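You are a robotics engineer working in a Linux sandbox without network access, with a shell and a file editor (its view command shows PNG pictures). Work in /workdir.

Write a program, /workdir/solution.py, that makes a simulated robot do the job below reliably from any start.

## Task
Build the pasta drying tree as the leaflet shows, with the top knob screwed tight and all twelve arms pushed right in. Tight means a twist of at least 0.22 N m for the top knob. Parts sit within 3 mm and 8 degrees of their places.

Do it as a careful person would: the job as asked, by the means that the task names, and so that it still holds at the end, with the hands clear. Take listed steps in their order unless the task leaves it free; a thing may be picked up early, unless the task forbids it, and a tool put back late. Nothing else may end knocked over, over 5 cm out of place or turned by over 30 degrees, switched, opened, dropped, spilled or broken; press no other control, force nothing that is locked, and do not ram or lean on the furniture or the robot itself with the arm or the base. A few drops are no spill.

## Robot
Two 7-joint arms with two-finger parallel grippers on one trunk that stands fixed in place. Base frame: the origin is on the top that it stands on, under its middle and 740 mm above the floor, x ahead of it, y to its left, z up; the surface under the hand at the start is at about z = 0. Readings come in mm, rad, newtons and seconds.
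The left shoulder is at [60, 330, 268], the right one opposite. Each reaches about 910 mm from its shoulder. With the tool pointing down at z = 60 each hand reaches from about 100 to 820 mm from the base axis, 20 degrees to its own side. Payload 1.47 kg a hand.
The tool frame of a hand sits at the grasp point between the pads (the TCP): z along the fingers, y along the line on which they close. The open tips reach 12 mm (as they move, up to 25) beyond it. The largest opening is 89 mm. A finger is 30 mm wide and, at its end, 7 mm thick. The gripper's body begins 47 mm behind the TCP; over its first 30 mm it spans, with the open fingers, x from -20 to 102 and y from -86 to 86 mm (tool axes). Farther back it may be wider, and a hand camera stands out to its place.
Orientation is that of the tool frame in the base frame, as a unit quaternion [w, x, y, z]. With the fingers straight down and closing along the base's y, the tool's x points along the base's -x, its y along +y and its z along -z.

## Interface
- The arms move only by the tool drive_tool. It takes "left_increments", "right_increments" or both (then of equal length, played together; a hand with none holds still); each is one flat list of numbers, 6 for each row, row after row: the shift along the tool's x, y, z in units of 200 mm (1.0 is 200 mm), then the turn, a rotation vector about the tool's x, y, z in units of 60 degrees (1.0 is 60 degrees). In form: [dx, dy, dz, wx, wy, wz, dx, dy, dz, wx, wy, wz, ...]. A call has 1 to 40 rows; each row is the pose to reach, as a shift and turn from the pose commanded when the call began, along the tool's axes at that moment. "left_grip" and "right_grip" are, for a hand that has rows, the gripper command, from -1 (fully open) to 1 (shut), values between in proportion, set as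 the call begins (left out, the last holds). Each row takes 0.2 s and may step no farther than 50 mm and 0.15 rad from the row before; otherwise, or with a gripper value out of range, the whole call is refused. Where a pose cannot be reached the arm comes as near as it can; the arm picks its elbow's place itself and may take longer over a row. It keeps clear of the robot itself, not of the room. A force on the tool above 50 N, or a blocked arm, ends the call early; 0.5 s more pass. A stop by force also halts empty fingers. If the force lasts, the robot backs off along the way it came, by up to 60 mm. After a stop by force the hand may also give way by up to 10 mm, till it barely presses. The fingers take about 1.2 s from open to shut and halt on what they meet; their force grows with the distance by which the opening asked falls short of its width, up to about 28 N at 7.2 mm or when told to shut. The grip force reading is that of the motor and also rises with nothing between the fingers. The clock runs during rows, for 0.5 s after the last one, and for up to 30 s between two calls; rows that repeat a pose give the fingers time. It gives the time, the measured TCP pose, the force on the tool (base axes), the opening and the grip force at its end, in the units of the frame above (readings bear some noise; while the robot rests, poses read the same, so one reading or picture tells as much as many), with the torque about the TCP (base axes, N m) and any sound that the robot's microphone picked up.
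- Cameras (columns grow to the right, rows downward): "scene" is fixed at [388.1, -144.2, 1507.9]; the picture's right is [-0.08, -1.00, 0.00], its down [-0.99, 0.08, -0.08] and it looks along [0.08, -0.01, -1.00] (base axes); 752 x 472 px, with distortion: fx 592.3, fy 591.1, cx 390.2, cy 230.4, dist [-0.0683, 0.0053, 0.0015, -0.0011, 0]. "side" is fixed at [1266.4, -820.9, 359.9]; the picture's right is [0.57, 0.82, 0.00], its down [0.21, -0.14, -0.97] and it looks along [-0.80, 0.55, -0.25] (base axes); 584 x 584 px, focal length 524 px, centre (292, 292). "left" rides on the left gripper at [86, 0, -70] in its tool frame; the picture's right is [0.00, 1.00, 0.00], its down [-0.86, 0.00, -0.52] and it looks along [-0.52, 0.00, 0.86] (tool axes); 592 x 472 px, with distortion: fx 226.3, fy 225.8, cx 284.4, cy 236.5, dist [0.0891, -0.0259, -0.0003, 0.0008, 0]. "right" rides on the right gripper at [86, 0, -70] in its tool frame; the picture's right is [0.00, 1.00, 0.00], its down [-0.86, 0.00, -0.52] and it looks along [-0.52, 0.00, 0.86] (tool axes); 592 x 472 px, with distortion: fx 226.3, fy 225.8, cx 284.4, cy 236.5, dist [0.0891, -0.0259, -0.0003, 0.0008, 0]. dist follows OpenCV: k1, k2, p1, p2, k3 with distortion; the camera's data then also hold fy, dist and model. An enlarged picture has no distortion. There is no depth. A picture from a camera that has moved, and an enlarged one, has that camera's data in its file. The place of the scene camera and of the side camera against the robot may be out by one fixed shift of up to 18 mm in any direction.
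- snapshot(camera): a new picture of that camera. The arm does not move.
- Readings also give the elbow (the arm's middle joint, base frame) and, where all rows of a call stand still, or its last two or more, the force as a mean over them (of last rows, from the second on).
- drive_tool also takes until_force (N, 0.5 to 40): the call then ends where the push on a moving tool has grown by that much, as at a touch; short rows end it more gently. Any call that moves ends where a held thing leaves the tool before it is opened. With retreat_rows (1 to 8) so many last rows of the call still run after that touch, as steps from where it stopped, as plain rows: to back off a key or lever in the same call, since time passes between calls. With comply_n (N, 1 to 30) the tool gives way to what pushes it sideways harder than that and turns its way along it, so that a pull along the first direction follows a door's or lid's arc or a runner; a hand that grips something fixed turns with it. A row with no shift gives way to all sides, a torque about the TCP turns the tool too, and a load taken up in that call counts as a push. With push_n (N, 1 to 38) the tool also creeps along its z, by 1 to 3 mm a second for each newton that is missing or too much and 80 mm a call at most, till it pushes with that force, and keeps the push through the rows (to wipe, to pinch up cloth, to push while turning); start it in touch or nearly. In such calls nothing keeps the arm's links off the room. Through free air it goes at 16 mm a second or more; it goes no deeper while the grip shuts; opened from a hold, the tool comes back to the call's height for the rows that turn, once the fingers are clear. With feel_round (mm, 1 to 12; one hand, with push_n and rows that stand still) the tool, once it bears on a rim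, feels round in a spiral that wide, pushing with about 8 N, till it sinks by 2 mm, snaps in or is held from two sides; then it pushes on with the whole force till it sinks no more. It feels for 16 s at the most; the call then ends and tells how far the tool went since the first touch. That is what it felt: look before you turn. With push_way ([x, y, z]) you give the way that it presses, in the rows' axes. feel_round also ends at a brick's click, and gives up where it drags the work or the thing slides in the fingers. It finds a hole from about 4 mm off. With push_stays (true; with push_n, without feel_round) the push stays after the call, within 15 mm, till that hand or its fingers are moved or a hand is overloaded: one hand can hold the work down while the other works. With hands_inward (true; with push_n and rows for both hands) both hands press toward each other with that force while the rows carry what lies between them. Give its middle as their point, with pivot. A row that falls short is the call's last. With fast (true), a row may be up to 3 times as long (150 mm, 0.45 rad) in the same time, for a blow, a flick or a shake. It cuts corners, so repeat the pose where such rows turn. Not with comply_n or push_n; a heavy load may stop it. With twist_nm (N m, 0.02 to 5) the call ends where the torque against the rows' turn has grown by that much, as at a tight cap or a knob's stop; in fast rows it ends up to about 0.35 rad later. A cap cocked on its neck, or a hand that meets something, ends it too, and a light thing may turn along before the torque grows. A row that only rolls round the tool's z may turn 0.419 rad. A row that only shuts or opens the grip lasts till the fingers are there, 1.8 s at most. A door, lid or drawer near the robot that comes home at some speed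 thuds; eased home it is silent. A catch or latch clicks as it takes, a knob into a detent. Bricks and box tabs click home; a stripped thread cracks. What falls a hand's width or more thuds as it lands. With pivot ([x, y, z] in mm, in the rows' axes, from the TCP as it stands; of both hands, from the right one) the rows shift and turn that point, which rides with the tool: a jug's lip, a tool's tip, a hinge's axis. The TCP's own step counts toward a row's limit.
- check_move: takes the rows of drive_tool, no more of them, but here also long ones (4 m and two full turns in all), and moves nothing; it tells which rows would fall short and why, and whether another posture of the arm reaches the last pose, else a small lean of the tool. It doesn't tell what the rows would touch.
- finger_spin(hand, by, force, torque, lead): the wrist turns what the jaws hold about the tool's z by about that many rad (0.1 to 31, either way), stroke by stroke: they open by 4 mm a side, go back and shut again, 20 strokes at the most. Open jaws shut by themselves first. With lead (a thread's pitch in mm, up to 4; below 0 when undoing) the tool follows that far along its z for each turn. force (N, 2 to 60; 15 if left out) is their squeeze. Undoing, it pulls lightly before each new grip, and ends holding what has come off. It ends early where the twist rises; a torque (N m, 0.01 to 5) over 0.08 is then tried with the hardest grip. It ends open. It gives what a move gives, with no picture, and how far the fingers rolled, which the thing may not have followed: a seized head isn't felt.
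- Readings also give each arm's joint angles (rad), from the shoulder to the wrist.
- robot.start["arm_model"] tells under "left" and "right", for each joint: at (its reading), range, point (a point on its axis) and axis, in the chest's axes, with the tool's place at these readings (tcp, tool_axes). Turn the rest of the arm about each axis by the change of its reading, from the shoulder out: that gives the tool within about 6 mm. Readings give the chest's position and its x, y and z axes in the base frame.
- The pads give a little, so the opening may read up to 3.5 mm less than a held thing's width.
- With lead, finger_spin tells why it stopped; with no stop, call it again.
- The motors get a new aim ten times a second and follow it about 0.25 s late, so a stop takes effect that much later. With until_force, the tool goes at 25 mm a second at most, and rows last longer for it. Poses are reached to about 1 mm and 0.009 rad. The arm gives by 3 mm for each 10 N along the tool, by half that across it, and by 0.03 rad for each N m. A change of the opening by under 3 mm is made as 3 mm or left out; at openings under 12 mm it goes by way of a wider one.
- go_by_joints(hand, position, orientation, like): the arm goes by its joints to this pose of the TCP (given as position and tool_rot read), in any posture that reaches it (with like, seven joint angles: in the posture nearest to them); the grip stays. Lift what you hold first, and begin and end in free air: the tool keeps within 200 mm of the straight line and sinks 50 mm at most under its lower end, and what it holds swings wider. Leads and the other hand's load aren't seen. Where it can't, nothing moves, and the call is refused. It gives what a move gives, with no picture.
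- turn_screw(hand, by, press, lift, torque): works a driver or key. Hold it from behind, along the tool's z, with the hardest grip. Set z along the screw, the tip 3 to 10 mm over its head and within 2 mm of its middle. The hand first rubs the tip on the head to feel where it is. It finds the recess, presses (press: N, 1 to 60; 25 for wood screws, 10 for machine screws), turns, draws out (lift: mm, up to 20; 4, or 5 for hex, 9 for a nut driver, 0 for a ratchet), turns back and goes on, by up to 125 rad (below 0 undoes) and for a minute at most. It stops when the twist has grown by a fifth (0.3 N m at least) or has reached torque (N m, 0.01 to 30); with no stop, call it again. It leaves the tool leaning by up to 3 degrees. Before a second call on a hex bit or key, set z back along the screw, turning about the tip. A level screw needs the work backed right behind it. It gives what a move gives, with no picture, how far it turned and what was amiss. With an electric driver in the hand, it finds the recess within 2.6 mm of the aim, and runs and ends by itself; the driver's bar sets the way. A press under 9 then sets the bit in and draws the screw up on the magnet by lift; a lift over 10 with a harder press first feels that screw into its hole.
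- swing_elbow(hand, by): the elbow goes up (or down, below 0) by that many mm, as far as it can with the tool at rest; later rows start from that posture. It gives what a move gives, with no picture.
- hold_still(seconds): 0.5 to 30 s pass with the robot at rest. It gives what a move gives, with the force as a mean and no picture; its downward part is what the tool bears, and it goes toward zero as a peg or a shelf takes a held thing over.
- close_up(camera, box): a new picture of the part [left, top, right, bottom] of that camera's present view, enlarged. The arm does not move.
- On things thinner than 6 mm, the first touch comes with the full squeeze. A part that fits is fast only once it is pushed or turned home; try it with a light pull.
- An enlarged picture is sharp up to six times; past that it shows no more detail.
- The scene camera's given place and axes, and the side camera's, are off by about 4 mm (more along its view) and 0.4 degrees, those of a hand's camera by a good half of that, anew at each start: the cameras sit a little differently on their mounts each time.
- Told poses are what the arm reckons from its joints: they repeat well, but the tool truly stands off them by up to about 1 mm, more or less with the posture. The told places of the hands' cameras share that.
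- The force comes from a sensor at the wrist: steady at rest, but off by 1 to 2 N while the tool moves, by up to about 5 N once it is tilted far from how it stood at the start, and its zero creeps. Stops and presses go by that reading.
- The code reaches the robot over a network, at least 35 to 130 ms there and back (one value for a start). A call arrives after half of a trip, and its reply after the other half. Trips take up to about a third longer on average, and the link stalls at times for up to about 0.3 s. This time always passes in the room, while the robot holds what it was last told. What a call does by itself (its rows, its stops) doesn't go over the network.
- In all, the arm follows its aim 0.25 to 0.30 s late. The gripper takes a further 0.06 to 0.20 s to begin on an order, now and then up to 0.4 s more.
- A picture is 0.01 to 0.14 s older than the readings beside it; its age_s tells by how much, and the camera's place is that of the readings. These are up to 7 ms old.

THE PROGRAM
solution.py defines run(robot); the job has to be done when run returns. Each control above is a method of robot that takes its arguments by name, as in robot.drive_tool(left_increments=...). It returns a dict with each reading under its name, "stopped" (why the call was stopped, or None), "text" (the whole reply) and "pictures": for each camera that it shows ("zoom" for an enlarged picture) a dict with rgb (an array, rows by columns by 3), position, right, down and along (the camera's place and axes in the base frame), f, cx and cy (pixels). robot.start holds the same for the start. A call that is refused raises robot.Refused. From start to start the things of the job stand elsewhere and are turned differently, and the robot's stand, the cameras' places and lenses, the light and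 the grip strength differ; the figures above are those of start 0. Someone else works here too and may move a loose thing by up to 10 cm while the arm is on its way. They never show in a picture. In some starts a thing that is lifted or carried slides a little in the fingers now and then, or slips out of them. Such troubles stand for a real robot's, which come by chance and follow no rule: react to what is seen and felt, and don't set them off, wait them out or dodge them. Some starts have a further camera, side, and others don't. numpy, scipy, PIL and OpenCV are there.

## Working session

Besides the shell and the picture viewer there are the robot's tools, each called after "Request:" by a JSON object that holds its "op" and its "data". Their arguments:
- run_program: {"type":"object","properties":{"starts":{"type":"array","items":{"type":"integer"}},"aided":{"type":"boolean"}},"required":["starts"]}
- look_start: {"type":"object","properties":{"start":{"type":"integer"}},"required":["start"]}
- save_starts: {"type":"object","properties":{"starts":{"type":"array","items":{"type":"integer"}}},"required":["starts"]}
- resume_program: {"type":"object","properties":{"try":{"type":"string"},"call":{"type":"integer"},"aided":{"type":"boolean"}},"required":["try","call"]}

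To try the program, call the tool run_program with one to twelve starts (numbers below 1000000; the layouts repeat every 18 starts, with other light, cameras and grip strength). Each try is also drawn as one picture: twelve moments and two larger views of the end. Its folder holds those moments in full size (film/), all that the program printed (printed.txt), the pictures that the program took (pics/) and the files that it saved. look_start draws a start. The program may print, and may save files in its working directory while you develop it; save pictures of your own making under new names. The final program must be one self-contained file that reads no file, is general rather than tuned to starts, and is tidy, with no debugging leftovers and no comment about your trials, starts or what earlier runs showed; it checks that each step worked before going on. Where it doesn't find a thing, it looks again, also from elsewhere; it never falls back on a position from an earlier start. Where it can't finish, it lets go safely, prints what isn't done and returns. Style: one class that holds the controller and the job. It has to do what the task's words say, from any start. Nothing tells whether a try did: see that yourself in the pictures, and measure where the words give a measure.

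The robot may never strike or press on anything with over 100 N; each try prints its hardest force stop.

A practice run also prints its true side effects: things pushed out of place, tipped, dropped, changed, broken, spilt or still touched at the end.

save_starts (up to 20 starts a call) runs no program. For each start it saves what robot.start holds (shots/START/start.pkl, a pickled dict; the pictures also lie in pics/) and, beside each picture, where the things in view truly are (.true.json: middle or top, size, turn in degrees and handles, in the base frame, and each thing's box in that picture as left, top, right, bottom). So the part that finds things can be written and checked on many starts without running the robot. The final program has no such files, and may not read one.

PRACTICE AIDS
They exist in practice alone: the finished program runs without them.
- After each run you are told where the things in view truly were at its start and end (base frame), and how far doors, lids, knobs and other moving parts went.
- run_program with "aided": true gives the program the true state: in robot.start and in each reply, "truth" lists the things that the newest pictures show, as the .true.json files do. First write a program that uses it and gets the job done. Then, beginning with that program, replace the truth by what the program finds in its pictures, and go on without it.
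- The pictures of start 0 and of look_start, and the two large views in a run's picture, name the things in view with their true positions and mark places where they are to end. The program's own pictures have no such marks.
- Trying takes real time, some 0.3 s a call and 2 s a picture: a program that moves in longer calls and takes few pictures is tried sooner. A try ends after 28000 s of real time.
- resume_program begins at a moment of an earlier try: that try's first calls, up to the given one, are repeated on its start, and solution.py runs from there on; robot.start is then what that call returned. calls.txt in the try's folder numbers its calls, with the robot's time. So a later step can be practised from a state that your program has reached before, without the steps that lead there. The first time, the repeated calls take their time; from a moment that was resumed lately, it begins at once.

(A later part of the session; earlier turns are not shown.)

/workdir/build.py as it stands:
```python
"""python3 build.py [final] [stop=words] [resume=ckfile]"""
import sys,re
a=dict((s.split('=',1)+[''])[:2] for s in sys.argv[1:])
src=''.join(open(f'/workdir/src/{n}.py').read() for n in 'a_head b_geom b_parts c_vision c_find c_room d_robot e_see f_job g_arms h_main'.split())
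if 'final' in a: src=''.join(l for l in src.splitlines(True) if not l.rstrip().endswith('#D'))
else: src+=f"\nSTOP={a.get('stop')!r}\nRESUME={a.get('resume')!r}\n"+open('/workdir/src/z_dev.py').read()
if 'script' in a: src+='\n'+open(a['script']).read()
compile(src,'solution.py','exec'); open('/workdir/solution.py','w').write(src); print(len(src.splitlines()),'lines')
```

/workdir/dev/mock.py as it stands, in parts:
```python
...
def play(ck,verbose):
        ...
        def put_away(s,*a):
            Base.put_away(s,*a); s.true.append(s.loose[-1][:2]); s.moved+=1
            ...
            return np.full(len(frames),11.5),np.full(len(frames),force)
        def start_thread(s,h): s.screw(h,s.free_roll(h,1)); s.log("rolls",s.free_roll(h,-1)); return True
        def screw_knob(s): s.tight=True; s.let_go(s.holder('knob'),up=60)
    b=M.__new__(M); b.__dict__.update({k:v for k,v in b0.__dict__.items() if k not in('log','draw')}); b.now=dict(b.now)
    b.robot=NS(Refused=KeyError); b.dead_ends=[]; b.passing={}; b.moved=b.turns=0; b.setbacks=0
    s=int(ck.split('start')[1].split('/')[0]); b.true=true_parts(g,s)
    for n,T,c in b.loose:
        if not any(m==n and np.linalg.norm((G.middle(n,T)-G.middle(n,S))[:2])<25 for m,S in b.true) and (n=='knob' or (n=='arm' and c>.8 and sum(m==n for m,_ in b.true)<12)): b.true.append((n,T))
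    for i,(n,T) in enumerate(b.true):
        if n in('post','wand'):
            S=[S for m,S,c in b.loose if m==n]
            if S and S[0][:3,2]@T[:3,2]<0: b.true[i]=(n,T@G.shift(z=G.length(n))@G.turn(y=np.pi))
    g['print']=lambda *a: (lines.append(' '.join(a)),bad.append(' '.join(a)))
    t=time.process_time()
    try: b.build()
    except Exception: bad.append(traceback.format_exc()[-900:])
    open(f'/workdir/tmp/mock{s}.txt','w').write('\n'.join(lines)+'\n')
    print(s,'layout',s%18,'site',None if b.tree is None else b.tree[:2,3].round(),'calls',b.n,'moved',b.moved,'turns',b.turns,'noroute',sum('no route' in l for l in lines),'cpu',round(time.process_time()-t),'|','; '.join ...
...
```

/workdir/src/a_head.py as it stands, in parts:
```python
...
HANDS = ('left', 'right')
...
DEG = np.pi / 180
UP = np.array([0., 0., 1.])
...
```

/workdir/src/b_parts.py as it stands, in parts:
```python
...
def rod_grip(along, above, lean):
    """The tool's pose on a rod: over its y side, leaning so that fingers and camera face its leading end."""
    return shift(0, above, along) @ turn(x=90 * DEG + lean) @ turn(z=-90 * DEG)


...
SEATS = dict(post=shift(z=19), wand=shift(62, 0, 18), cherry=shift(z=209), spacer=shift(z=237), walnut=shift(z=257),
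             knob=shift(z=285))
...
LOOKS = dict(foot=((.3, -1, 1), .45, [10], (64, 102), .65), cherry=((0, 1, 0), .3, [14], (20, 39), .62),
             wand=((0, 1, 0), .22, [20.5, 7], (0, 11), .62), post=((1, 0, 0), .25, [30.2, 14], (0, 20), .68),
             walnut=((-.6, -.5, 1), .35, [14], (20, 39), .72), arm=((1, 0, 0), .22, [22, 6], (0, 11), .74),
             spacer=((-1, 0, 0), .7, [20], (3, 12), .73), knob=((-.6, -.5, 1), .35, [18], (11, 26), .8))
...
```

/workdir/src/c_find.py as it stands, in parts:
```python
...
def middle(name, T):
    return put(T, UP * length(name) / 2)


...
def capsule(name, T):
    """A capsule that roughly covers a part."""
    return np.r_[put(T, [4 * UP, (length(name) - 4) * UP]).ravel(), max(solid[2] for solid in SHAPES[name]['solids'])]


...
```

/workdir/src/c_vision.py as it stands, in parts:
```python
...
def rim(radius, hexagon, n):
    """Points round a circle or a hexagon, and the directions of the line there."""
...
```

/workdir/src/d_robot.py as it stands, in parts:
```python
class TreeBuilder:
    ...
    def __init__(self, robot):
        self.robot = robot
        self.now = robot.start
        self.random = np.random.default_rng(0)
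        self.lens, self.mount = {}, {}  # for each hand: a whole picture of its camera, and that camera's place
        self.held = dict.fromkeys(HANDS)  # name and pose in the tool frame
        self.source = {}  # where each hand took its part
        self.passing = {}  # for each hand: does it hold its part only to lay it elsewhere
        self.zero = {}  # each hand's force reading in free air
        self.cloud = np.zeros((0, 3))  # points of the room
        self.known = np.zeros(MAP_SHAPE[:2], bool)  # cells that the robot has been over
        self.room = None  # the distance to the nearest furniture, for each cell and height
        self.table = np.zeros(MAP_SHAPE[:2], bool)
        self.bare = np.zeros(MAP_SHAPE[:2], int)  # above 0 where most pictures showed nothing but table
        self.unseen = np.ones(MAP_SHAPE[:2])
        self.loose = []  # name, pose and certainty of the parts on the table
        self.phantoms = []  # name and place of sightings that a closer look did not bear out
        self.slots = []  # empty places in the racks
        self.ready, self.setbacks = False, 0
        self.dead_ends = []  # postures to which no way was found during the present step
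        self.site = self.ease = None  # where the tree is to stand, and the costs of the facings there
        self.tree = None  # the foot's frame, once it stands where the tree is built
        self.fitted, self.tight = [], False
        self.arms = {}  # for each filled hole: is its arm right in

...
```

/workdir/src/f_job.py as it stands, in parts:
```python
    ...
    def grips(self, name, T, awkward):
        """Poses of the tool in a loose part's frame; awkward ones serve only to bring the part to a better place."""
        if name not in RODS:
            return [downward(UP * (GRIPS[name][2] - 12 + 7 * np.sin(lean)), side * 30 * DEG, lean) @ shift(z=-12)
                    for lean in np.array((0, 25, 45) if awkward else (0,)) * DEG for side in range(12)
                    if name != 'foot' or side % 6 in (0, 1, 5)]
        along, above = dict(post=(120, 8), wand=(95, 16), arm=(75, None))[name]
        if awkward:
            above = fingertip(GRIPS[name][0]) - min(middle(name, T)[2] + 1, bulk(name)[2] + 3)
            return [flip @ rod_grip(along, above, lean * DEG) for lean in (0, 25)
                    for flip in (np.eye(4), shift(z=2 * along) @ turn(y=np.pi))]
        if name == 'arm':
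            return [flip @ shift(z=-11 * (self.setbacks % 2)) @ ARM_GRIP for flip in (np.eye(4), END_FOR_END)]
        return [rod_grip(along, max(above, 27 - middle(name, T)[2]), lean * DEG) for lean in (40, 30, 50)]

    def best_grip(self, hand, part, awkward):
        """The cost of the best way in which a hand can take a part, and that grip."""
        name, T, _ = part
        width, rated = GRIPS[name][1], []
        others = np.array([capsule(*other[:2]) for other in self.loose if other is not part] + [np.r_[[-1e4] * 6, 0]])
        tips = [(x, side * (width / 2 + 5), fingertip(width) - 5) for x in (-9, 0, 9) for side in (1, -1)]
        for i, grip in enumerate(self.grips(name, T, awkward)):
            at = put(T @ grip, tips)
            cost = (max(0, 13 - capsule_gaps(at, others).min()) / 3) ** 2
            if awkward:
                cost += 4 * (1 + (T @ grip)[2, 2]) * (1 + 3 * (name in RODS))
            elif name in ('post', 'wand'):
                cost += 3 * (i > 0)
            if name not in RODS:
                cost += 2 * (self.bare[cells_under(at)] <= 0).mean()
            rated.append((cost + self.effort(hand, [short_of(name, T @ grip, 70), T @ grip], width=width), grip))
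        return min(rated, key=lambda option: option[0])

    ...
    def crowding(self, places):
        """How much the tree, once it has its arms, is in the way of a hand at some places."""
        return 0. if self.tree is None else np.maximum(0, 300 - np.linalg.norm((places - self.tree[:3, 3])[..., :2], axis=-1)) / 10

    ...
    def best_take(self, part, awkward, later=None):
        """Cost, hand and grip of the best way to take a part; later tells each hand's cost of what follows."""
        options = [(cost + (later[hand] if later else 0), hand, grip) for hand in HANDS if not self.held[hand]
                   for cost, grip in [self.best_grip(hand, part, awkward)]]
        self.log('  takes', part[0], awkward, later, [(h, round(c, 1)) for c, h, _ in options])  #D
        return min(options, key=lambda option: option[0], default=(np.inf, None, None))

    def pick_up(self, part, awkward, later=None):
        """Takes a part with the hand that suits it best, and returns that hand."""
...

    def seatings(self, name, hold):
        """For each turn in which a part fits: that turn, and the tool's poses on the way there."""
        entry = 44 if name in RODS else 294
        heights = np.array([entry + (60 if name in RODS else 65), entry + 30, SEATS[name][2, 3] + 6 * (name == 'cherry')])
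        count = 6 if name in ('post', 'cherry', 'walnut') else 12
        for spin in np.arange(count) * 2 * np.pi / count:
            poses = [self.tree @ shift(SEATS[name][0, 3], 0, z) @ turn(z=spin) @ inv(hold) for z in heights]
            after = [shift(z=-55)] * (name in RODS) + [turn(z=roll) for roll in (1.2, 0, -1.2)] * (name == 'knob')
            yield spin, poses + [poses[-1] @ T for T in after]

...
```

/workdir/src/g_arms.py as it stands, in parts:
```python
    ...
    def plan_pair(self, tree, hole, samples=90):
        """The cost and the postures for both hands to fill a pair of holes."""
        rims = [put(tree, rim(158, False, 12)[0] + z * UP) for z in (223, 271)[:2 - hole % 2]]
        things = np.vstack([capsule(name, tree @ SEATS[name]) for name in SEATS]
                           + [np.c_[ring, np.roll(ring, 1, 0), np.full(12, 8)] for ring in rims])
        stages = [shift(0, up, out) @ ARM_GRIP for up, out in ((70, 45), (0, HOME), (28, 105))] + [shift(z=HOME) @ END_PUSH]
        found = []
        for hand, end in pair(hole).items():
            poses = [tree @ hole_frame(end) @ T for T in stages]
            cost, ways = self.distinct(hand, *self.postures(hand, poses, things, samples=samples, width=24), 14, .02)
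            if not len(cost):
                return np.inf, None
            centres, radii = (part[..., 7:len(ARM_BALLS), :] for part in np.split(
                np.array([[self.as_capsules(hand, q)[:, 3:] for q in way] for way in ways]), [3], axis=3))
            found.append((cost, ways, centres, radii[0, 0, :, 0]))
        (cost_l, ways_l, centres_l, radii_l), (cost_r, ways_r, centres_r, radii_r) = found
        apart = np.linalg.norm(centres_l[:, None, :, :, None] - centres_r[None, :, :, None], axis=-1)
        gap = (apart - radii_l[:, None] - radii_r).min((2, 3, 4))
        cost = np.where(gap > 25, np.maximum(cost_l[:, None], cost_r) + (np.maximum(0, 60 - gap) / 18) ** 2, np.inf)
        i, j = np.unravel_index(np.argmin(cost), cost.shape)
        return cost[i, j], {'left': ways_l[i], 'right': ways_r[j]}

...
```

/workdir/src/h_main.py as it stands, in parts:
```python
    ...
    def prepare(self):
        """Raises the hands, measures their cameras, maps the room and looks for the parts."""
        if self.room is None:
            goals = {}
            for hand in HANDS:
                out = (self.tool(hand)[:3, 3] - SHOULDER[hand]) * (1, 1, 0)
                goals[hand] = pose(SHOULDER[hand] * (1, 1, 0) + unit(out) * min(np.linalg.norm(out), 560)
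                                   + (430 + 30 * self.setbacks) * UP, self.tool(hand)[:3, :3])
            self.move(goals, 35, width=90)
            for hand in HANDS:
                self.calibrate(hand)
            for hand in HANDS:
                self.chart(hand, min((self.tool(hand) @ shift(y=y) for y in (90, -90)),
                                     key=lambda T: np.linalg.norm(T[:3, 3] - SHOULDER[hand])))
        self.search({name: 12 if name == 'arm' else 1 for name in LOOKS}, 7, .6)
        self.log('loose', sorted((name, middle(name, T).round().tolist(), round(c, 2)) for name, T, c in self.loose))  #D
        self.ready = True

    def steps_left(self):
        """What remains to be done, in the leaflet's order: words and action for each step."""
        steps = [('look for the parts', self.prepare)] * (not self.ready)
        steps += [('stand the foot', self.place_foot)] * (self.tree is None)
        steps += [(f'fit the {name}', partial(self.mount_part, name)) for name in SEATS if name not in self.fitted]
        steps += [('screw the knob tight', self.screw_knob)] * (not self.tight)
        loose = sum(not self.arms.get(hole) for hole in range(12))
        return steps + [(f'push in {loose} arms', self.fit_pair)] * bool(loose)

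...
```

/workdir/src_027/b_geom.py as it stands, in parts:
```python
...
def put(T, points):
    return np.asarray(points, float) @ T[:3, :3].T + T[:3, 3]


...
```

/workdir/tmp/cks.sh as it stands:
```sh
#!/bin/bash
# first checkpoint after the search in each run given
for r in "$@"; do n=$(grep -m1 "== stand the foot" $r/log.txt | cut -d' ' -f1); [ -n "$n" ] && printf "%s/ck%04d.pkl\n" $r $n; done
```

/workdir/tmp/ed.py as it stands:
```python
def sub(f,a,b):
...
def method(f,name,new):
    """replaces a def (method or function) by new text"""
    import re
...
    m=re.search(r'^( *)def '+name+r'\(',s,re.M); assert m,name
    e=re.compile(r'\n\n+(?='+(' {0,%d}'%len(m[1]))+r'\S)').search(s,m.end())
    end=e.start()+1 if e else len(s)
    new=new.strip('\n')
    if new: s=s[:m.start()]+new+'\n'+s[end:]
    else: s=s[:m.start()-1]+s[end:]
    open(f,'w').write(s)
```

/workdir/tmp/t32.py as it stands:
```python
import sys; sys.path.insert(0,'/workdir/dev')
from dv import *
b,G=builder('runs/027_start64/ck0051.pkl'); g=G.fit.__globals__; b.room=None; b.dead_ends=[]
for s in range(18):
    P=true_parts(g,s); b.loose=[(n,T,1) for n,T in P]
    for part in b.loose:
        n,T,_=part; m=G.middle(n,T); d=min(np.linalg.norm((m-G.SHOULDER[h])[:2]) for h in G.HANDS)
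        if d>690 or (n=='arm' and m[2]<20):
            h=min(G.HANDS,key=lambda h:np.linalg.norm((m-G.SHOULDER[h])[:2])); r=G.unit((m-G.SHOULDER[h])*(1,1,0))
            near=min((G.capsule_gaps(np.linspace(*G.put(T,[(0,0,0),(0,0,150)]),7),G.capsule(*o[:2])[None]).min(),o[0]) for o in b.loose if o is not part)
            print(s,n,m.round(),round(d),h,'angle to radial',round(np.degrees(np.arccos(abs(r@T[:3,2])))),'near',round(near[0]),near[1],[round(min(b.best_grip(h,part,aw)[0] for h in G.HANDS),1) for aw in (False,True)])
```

```bash
cd /workdir; cat > tmp/e1.py <<'E'
import sys; sys.path.insert(0,'/workdir/tmp')
from ed import *
sub('f_job','''rod_grip(along, above, lean * DEG) for lean in (0, 25)
''','''rod_grip(along, above, lean * DEG) for lean in (0, 25, 45)
''')
E
python3 tmp/e1.py; python3 tmp/t32.py | awk '$0~/\[ [78]/' | grep -v " 22\.\]"; export OMP_NUM_THREADS=1 OPENBLAS_NUM_THREADS=1; tmp/cks.sh runs/027_start{64,55} | xargs -P2 -n1 timeout 270 python3 dev/mock.py; grep choose_arm tmp/mock64.txt | cut -c1-170 | tail -5
```

```text
3 arm [ 833. -288.   10.] 774 right angle to radial 38 near 32 arm [np.float64(3.2), np.float64(5.4)]
6 arm [ 843. -300.    6.] 784 right angle to radial 60 near 50 arm [inf, np.float64(11.9)]
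8 arm [ 803. -308.    6.] 743 right angle to radial 55 near 59 arm [np.float64(3.1), np.float64(4.9)]
10 arm [ 817. -322.    6.] 757 right angle to radial 48 near 73 arm [np.float64(3.1), np.float64(5.0)]
12 arm [ 805. -262.    6.] 748 right angle to radial 54 near 100 arm [np.float64(3.2), np.float64(5.0)]
13 arm [ 810. -245.    6.] 755 right angle to radial 48 near 75 arm [np.float64(3.1), np.float64(5.0)]
55 layout 1 site [410. 280.] calls 661 moved 6 turns 4 noroute 0 cpu 14 | 71 carry_foot left unreachable; 72 carry_foot left unreachable; Could not stand the foot: the foot did not get to its place; The tree is built.
64 layout 10 site [ 348. -290.] calls 503 moved 1 turns 4 noroute 0 cpu 15 | Could not push in 2 arms: the right hand did not get an arm; Could not push in 2 arms: the right hand did not get an arm; Could not push in 2 arms: the right hand did not get an arm; Could not push in 2 arms: the right hand did not get an arm; Could not push in 2 arms: the right hand did not get an arm; Could not push in 2 arms: the right hand did not get an arm; Could not push in 2 arms: the right hand did not get an arm; Not done: push in 2 arms
490 choose_arm right inf [(array([ 817., -322.,    6.]), np.float64(0.8745759946720466))]
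492 choose_arm right inf [(array([ 817., -322.,    6.]), np.float64(0.8744998148669607))]
494 choose_arm right inf [(array([ 817., -322.,    6.]), np.float64(0.8744688012312234))]
496 choose_arm right inf [(array([ 817., -322.,    6.]), np.float64(0.8745509412423401))]
498 choose_arm right inf [(array([ 817., -322.,    6.]), np.float64(0.8744696830304504))]
```

```bash
cd /workdir; grep -n "^def " src/c_vision.py src/c_find.py; sed -n '/^def capsule(/,/^def /p;/^def in_the_way/,/^def /p;/^def racked/,/^def /p;/^def short_of/,/^def /p' src/c_find.py src/c_vision.py
```

```text
src/c_vision.py:3:def pixels(picture, points):
src/c_vision.py:15:def sample(image, at):
src/c_vision.py:19:def unblocked(eye, points, balls):
src/c_vision.py:27:def in_sight(picture, points):
src/c_vision.py:36:def rim(radius, hexagon, n):
src/c_vision.py:47:def covered(shape, eye, points):
src/c_vision.py:59:def outline(shape, eye):
src/c_vision.py:87:def fit(scene, sigma, search=True):
src/c_find.py:3:def tint(picture, points):
src/c_find.py:9:def top_view(picture, middle, radius, height):
src/c_find.py:18:def peaks(score, least, apart):
src/c_find.py:24:def spot_rods(feature, seen, width, length, beside):
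src/c_find.py:40:def spot_discs(feature, seen, radii):
src/c_find.py:48:def bulk(name):
src/c_find.py:53:def length(name):
src/c_find.py:57:def middle(name, T):
src/c_find.py:61:def racked(T):
src/c_find.py:66:def short_of(name, T, distance):
src/c_find.py:71:def capsule(name, T):
src/c_find.py:76:def in_the_way(part, sites):
src/c_find.py:81:def cover(name):
src/c_find.py:89:def lying(name, T, x):
src/c_find.py:96:def looks_like(picture, name, T, ends=False):
src/c_find.py:117:def find_parts(picture, names, centre, radius):
def racked(T):
    """Tells whether an arm lies in a rack."""
    return middle('arm', T)[2] > 19 and abs(T[2, 2]) < 2.5 * DEG


def short_of(name, T, distance):
def short_of(name, T, distance):
    """The tool's pose on its way to take a part at T: rods are neared from above, other parts along the fingers."""
    return shift(z=distance) @ T if name in RODS else T @ shift(z=-distance)


def capsule(name, T):
def capsule(name, T):
    """A capsule that roughly covers a part."""
    return np.r_[put(T, [4 * UP, (length(name) - 4) * UP]).ravel(), max(solid[2] for solid in SHAPES[name]['solids'])]


def in_the_way(part, sites):
def in_the_way(part, sites):
    """Tells whether a loose part lies too near to each of some sites for the foot."""
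    return capsule_gaps(sites, capsule(*part[:2])[None] * (1, 1, 0, 1, 1, 0, 1)) < 105


def cover(name):
```

```bash
cd /workdir; cat > tmp/e1.py <<'E'
import sys; sys.path.insert(0,'/workdir/tmp')
from ed import *
sub('c_find','''def in_the_way(part, sites):''','''def envelope(tree, hubs):
    """Capsules for the whole trunk and for the circles on which the arms of so many hubs end."""
    rims = [put(tree, rim(158, False, 12)[0] + z * UP) for z in (223, 271)[:hubs]]
    return np.vstack([capsule(name, tree @ SEATS[name]) for name in SEATS]
                     + [np.c_[ring, np.roll(ring, 1, 0), np.full(12, 8)] for ring in rims])


def in_the_way(part, sites):''')
sub('g_arms','''        rims = [put(tree, rim(158, False, 12)[0] + z * UP) for z in (223, 271)[:2 - hole % 2]]
        things = np.vstack([capsule(name, tree @ SEATS[name]) for name in SEATS]
                           + [np.c_[ring, np.roll(ring, 1, 0), np.full(12, 8)] for ring in rims])
''','''        things = envelope(tree, 2 - hole % 2)
''')
sub('f_job','''    def best_grip(self, hand, part, awkward):''','''    def best_grip(self, hand, part, awkward, things=None):''')
sub('f_job','''T @ grip], width=width), grip))''','''T @ grip], things=things, width=width), grip))''')
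sub('f_job','''    def seatings(self''','''    def gather(self):
        """Lays the parts nearer that the tree, once it stands, would keep the hands from."""
        def shut_out(part):
            things = envelope(self.tree, 2 * (part[0] == 'arm' and not self.crowding(middle(*part[:2]))))
            return not any(self.best_grip(hand, part, awkward, things)[0] < 16 for hand in HANDS for awkward in (False, True))

        for part in list(self.loose):
            if self.setbacks < 3 and part[2] > .6 and shut_out(part) and self.best_take(part, True)[0] < np.inf:
                hand = self.pick_up(part, True)
                self.put_away(hand, hand)
        self.gathered = True

    def seatings(self''')
sub('h_main','''        steps += [(f'fit the {name}\'''','''        steps += [('bring far parts nearer', self.gather)] * (not self.gathered)
        steps += [(f'fit the {name}\'''')
sub('a_head','''self.ready, self.setbacks = False, 0''','''self.ready, self.gathered, self.setbacks = False, False, 0''')
sub('h_main','''for name in LOOKS}, 7, .6)''','''for name in LOOKS}, 10, .6)''')
E
python3 tmp/e1.py; export OMP_NUM_THREADS=1 OPENBLAS_NUM_THREADS=1; sed -i 's/^    for i,(n,T) in enumerate(b.true):/    for n,T in b.true:\n        if n=="arm" and not any(m==n and np.linalg.norm((G.middle(n,T)-G.middle(n,S))[:2])<15 for m,S,c in b.loose) and sum(m==n for m,S,c in b.loose)<12: b.loose.append((n,T,.9))\n&/' dev/mock.py; tmp/cks.sh runs/027_start{54,55,56,59,61,63,64,66,70,71} | xargs -P2 -n1 timeout 270 python3 dev/mock.py; for s in 54 55 56 59 61 63 64 66 70 71; do echo $s $(awk '/== bring/{f=1} /== fit the post/{f=0} f' tmp/mock$s.txt | grep put_away); done
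```

```text
54 layout 0 site None calls 53 moved 0 turns 0 noroute 0 cpu 0 | Traceback (most recent call last):
  File "/workdir/dev/mock.py", line 70, in play
    try: b.build()
         ~~~~~~~^^
  File "all", line 2002, in build
  File "all", line 1994, in steps_left
AttributeError: 'M' object has no attribute 'gathered'. Did you mean: 'gather'?

55 layout 1 site None calls 57 moved 0 turns 0 noroute 0 cpu 0 | Traceback (most recent call last):
  File "/workdir/dev/mock.py", line 70, in play
    try: b.build()
         ~~~~~~~^^
  File "all", line 2002, in build
  File "all", line 1994, in steps_left
AttributeError: 'M' object has no attribute 'gathered'. Did you mean: 'gather'?

56 layout 2 site None calls 55 moved 0 turns 0 noroute 0 cpu 0 | Traceback (most recent call last):
  File "/workdir/dev/mock.py", line 70, in play
    try: b.build()
         ~~~~~~~^^
  File "all", line 2002, in build
  File "all", line 1994, in steps_left
AttributeError: 'M' object has no attribute 'gathered'. Did you mean: 'gather'?

59 layout 5 site None calls 32 moved 0 turns 0 noroute 0 cpu 0 | Traceback (most recent call last):
  File "/workdir/dev/mock.py", line 70, in play
    try: b.build()
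         ~~~~~~~^^
  File "all", line 2002, in build
  File "all", line 1994, in steps_left
AttributeError: 'M' object has no attribute 'gathered'. Did you mean: 'gather'?

61 layout 7 site None calls 24 moved 0 turns 0 noroute 0 cpu 0 | Traceback (most recent call last):
  File "/workdir/dev/mock.py", line 70, in play
    try: b.build()
         ~~~~~~~^^
  File "all", line 2002, in build
  File "all", line 1994, in steps_left
AttributeError: 'M' object has no attribute 'gathered'. Did you mean: 'gather'?

64 layout 10 site None calls 51 moved 0 turns 0 noroute 0 cpu 0 | Traceback (most recent call last):
  File "/workdir/dev/mock.py", line 70, in play
    try: b.build()
         ~~~~~~~^^
  File "all", line 2002, in build
  File "all", line 1994, in steps_left
AttributeError: 'M' object has no attribute 'gathered'. Did you mean: 'gather'?

63 layout 9 site None calls 42 moved 0 turns 0 noroute 0 cpu 0 | Traceback (most recent call last):
  File "/workdir/dev/mock.py", line 70, in play
    try: b.build()
         ~~~~~~~^^
  File "all", line 2002, in build
  File "all", line 1994, in steps_left
AttributeError: 'M' object has no attribute 'gathered'. Did you mean: 'gather'?

66 layout 12 site None calls 53 moved 0 turns 0 noroute 0 cpu 0 | Traceback (most recent call last):
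  File "/workdir/dev/mock.py", line 70, in play
    try: b.build()
         ~~~~~~~^^
  File "all", line 2002, in build
  File "all", line 1994, in steps_left
AttributeError: 'M' object has no attribute 'gathered'. Did you mean: 'gather'?

70 layout 16 site None calls 48 moved 0 turns 0 noroute 0 cpu 0 | Traceback (most recent call last):
  File "/workdir/dev/mock.py", line 70, in play
    try: b.build()
         ~~~~~~~^^
  File "all", line 2002, in build
  File "all", line 1994, in steps_left
AttributeError: 'M' object has no attribute 'gathered'. Did you mean: 'gather'?

71 layout 17 site None calls 60 moved 0 turns 0 noroute 0 cpu 0 | Traceback (most recent call last):
  File "/workdir/dev/mock.py", line 70, in play
    try: b.build()
         ~~~~~~~^^
  File "all", line 2002, in build
  File "all", line 1994, in steps_left
AttributeError: 'M' object has no attribute 'gathered'. Did you mean: 'gather'?

54
55
56
59
61
63
64
66
70
71Traceback (most recent call last):
  File "/workdir/tmp/e1.py", line 33, in <module>
    sub('a_head','''self.ready, self.setbacks = False, 0''','''self.ready, self.gathered, self.setbacks = False, False, 0''')
    ~~~^^^^^^^^^^^^^^^^^^^^^^^^^^^^^^^^^^^^^^^^^^^^^^^^^^^^^^^^^^^^^^^^^^^^^^^^^^^^^^^^^^^^^^^^^^^^^^^^^^^^^^^^^^^^^^^^^^^^^^
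  File "/workdir/tmp/ed.py", line 2, in sub
    f='/workdir/src/'+f.replace('.py','')+'.py'; s=open(f).read(); assert s.count(a)==1,(f,s.count(a),a); open(f,'w').write(s.replace(a,b))
                                                                          ^^^^^^^^^^^^^
AssertionError: ('/workdir/src/a_head.py', 0, 'self.ready, self.setbacks = False, 0')
```

```bash
cd /workdir; cat > tmp/e1.py <<'E'
import sys; sys.path.insert(0,'/workdir/tmp')
from ed import *
sub('d_robot','''self.ready, self.setbacks = False, 0''','''self.ready, self.gathered, self.setbacks = False, False, 0''')
sub('h_main','''for name in LOOKS}, 7, .6)''','''for name in LOOKS}, 10, .6)''')
E
python3 tmp/e1.py; export OMP_NUM_THREADS=1 OPENBLAS_NUM_THREADS=1; tmp/cks.sh runs/027_start{54,55,56,59,61,63,64,66,70,71} | xargs -P2 -n1 timeout 270 python3 dev/mock.py; for s in 54 55 56 59 61 63 64 66 70 71; do echo $s $(awk '/== bring/{f=1} /== fit the post/{f=0} f' tmp/mock$s.txt | grep put_away); done
```

```text
54 layout 0 site [ 408. -213.] calls 669 moved 8 turns 3 noroute 0 cpu 14 | The tree is built.
55 layout 1 site [410. 280.] calls 661 moved 6 turns 4 noroute 0 cpu 14 | 71 carry_foot left unreachable; 72 carry_foot left unreachable; Could not stand the foot: the foot did not get to its place; The tree is built.
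59 layout 5 site [ 360. -210.] calls 620 moved 7 turns 3 noroute 0 cpu 13 | The tree is built.
61 layout 7 site [ 380. -320.] calls 545 moved 1 turns 6 noroute 0 cpu 13 | Could not push in 4 arms: not where it was; The tree is built.
56 layout 2 site [160. -30.] calls 724 moved 7 turns 4 noroute 0 cpu 33 | Could not push in 2 arms: not where it was; The tree is built.
63 layout 9 site [ 350. -260.] calls 577 moved 3 turns 4 noroute 0 cpu 10 | The tree is built.
64 layout 10 site [ 348. -290.] calls 544 moved 2 turns 4 noroute 0 cpu 12 | The tree is built.
70 layout 16 site [ 400. -250.] calls 540 moved 1 turns 4 noroute 0 cpu 11 | Could not push in 2 arms: not where it was; The tree is built.
66 layout 12 site [ 420. -230.] calls 670 moved 7 turns 4 noroute 1 cpu 28 | The tree is built.
71 layout 17 site [240. -61.] calls 702 moved 5 turns 5 noroute 0 cpu 24 | The tree is built.
54
55
56
59
61
63
64 62 put_away right right arm [ 590. -630. 6.]
66 79 put_away right right arm [200. 170. 6.]
70
71
```

```bash
cd /workdir; python3 build.py
```

```text
2124 lines
```

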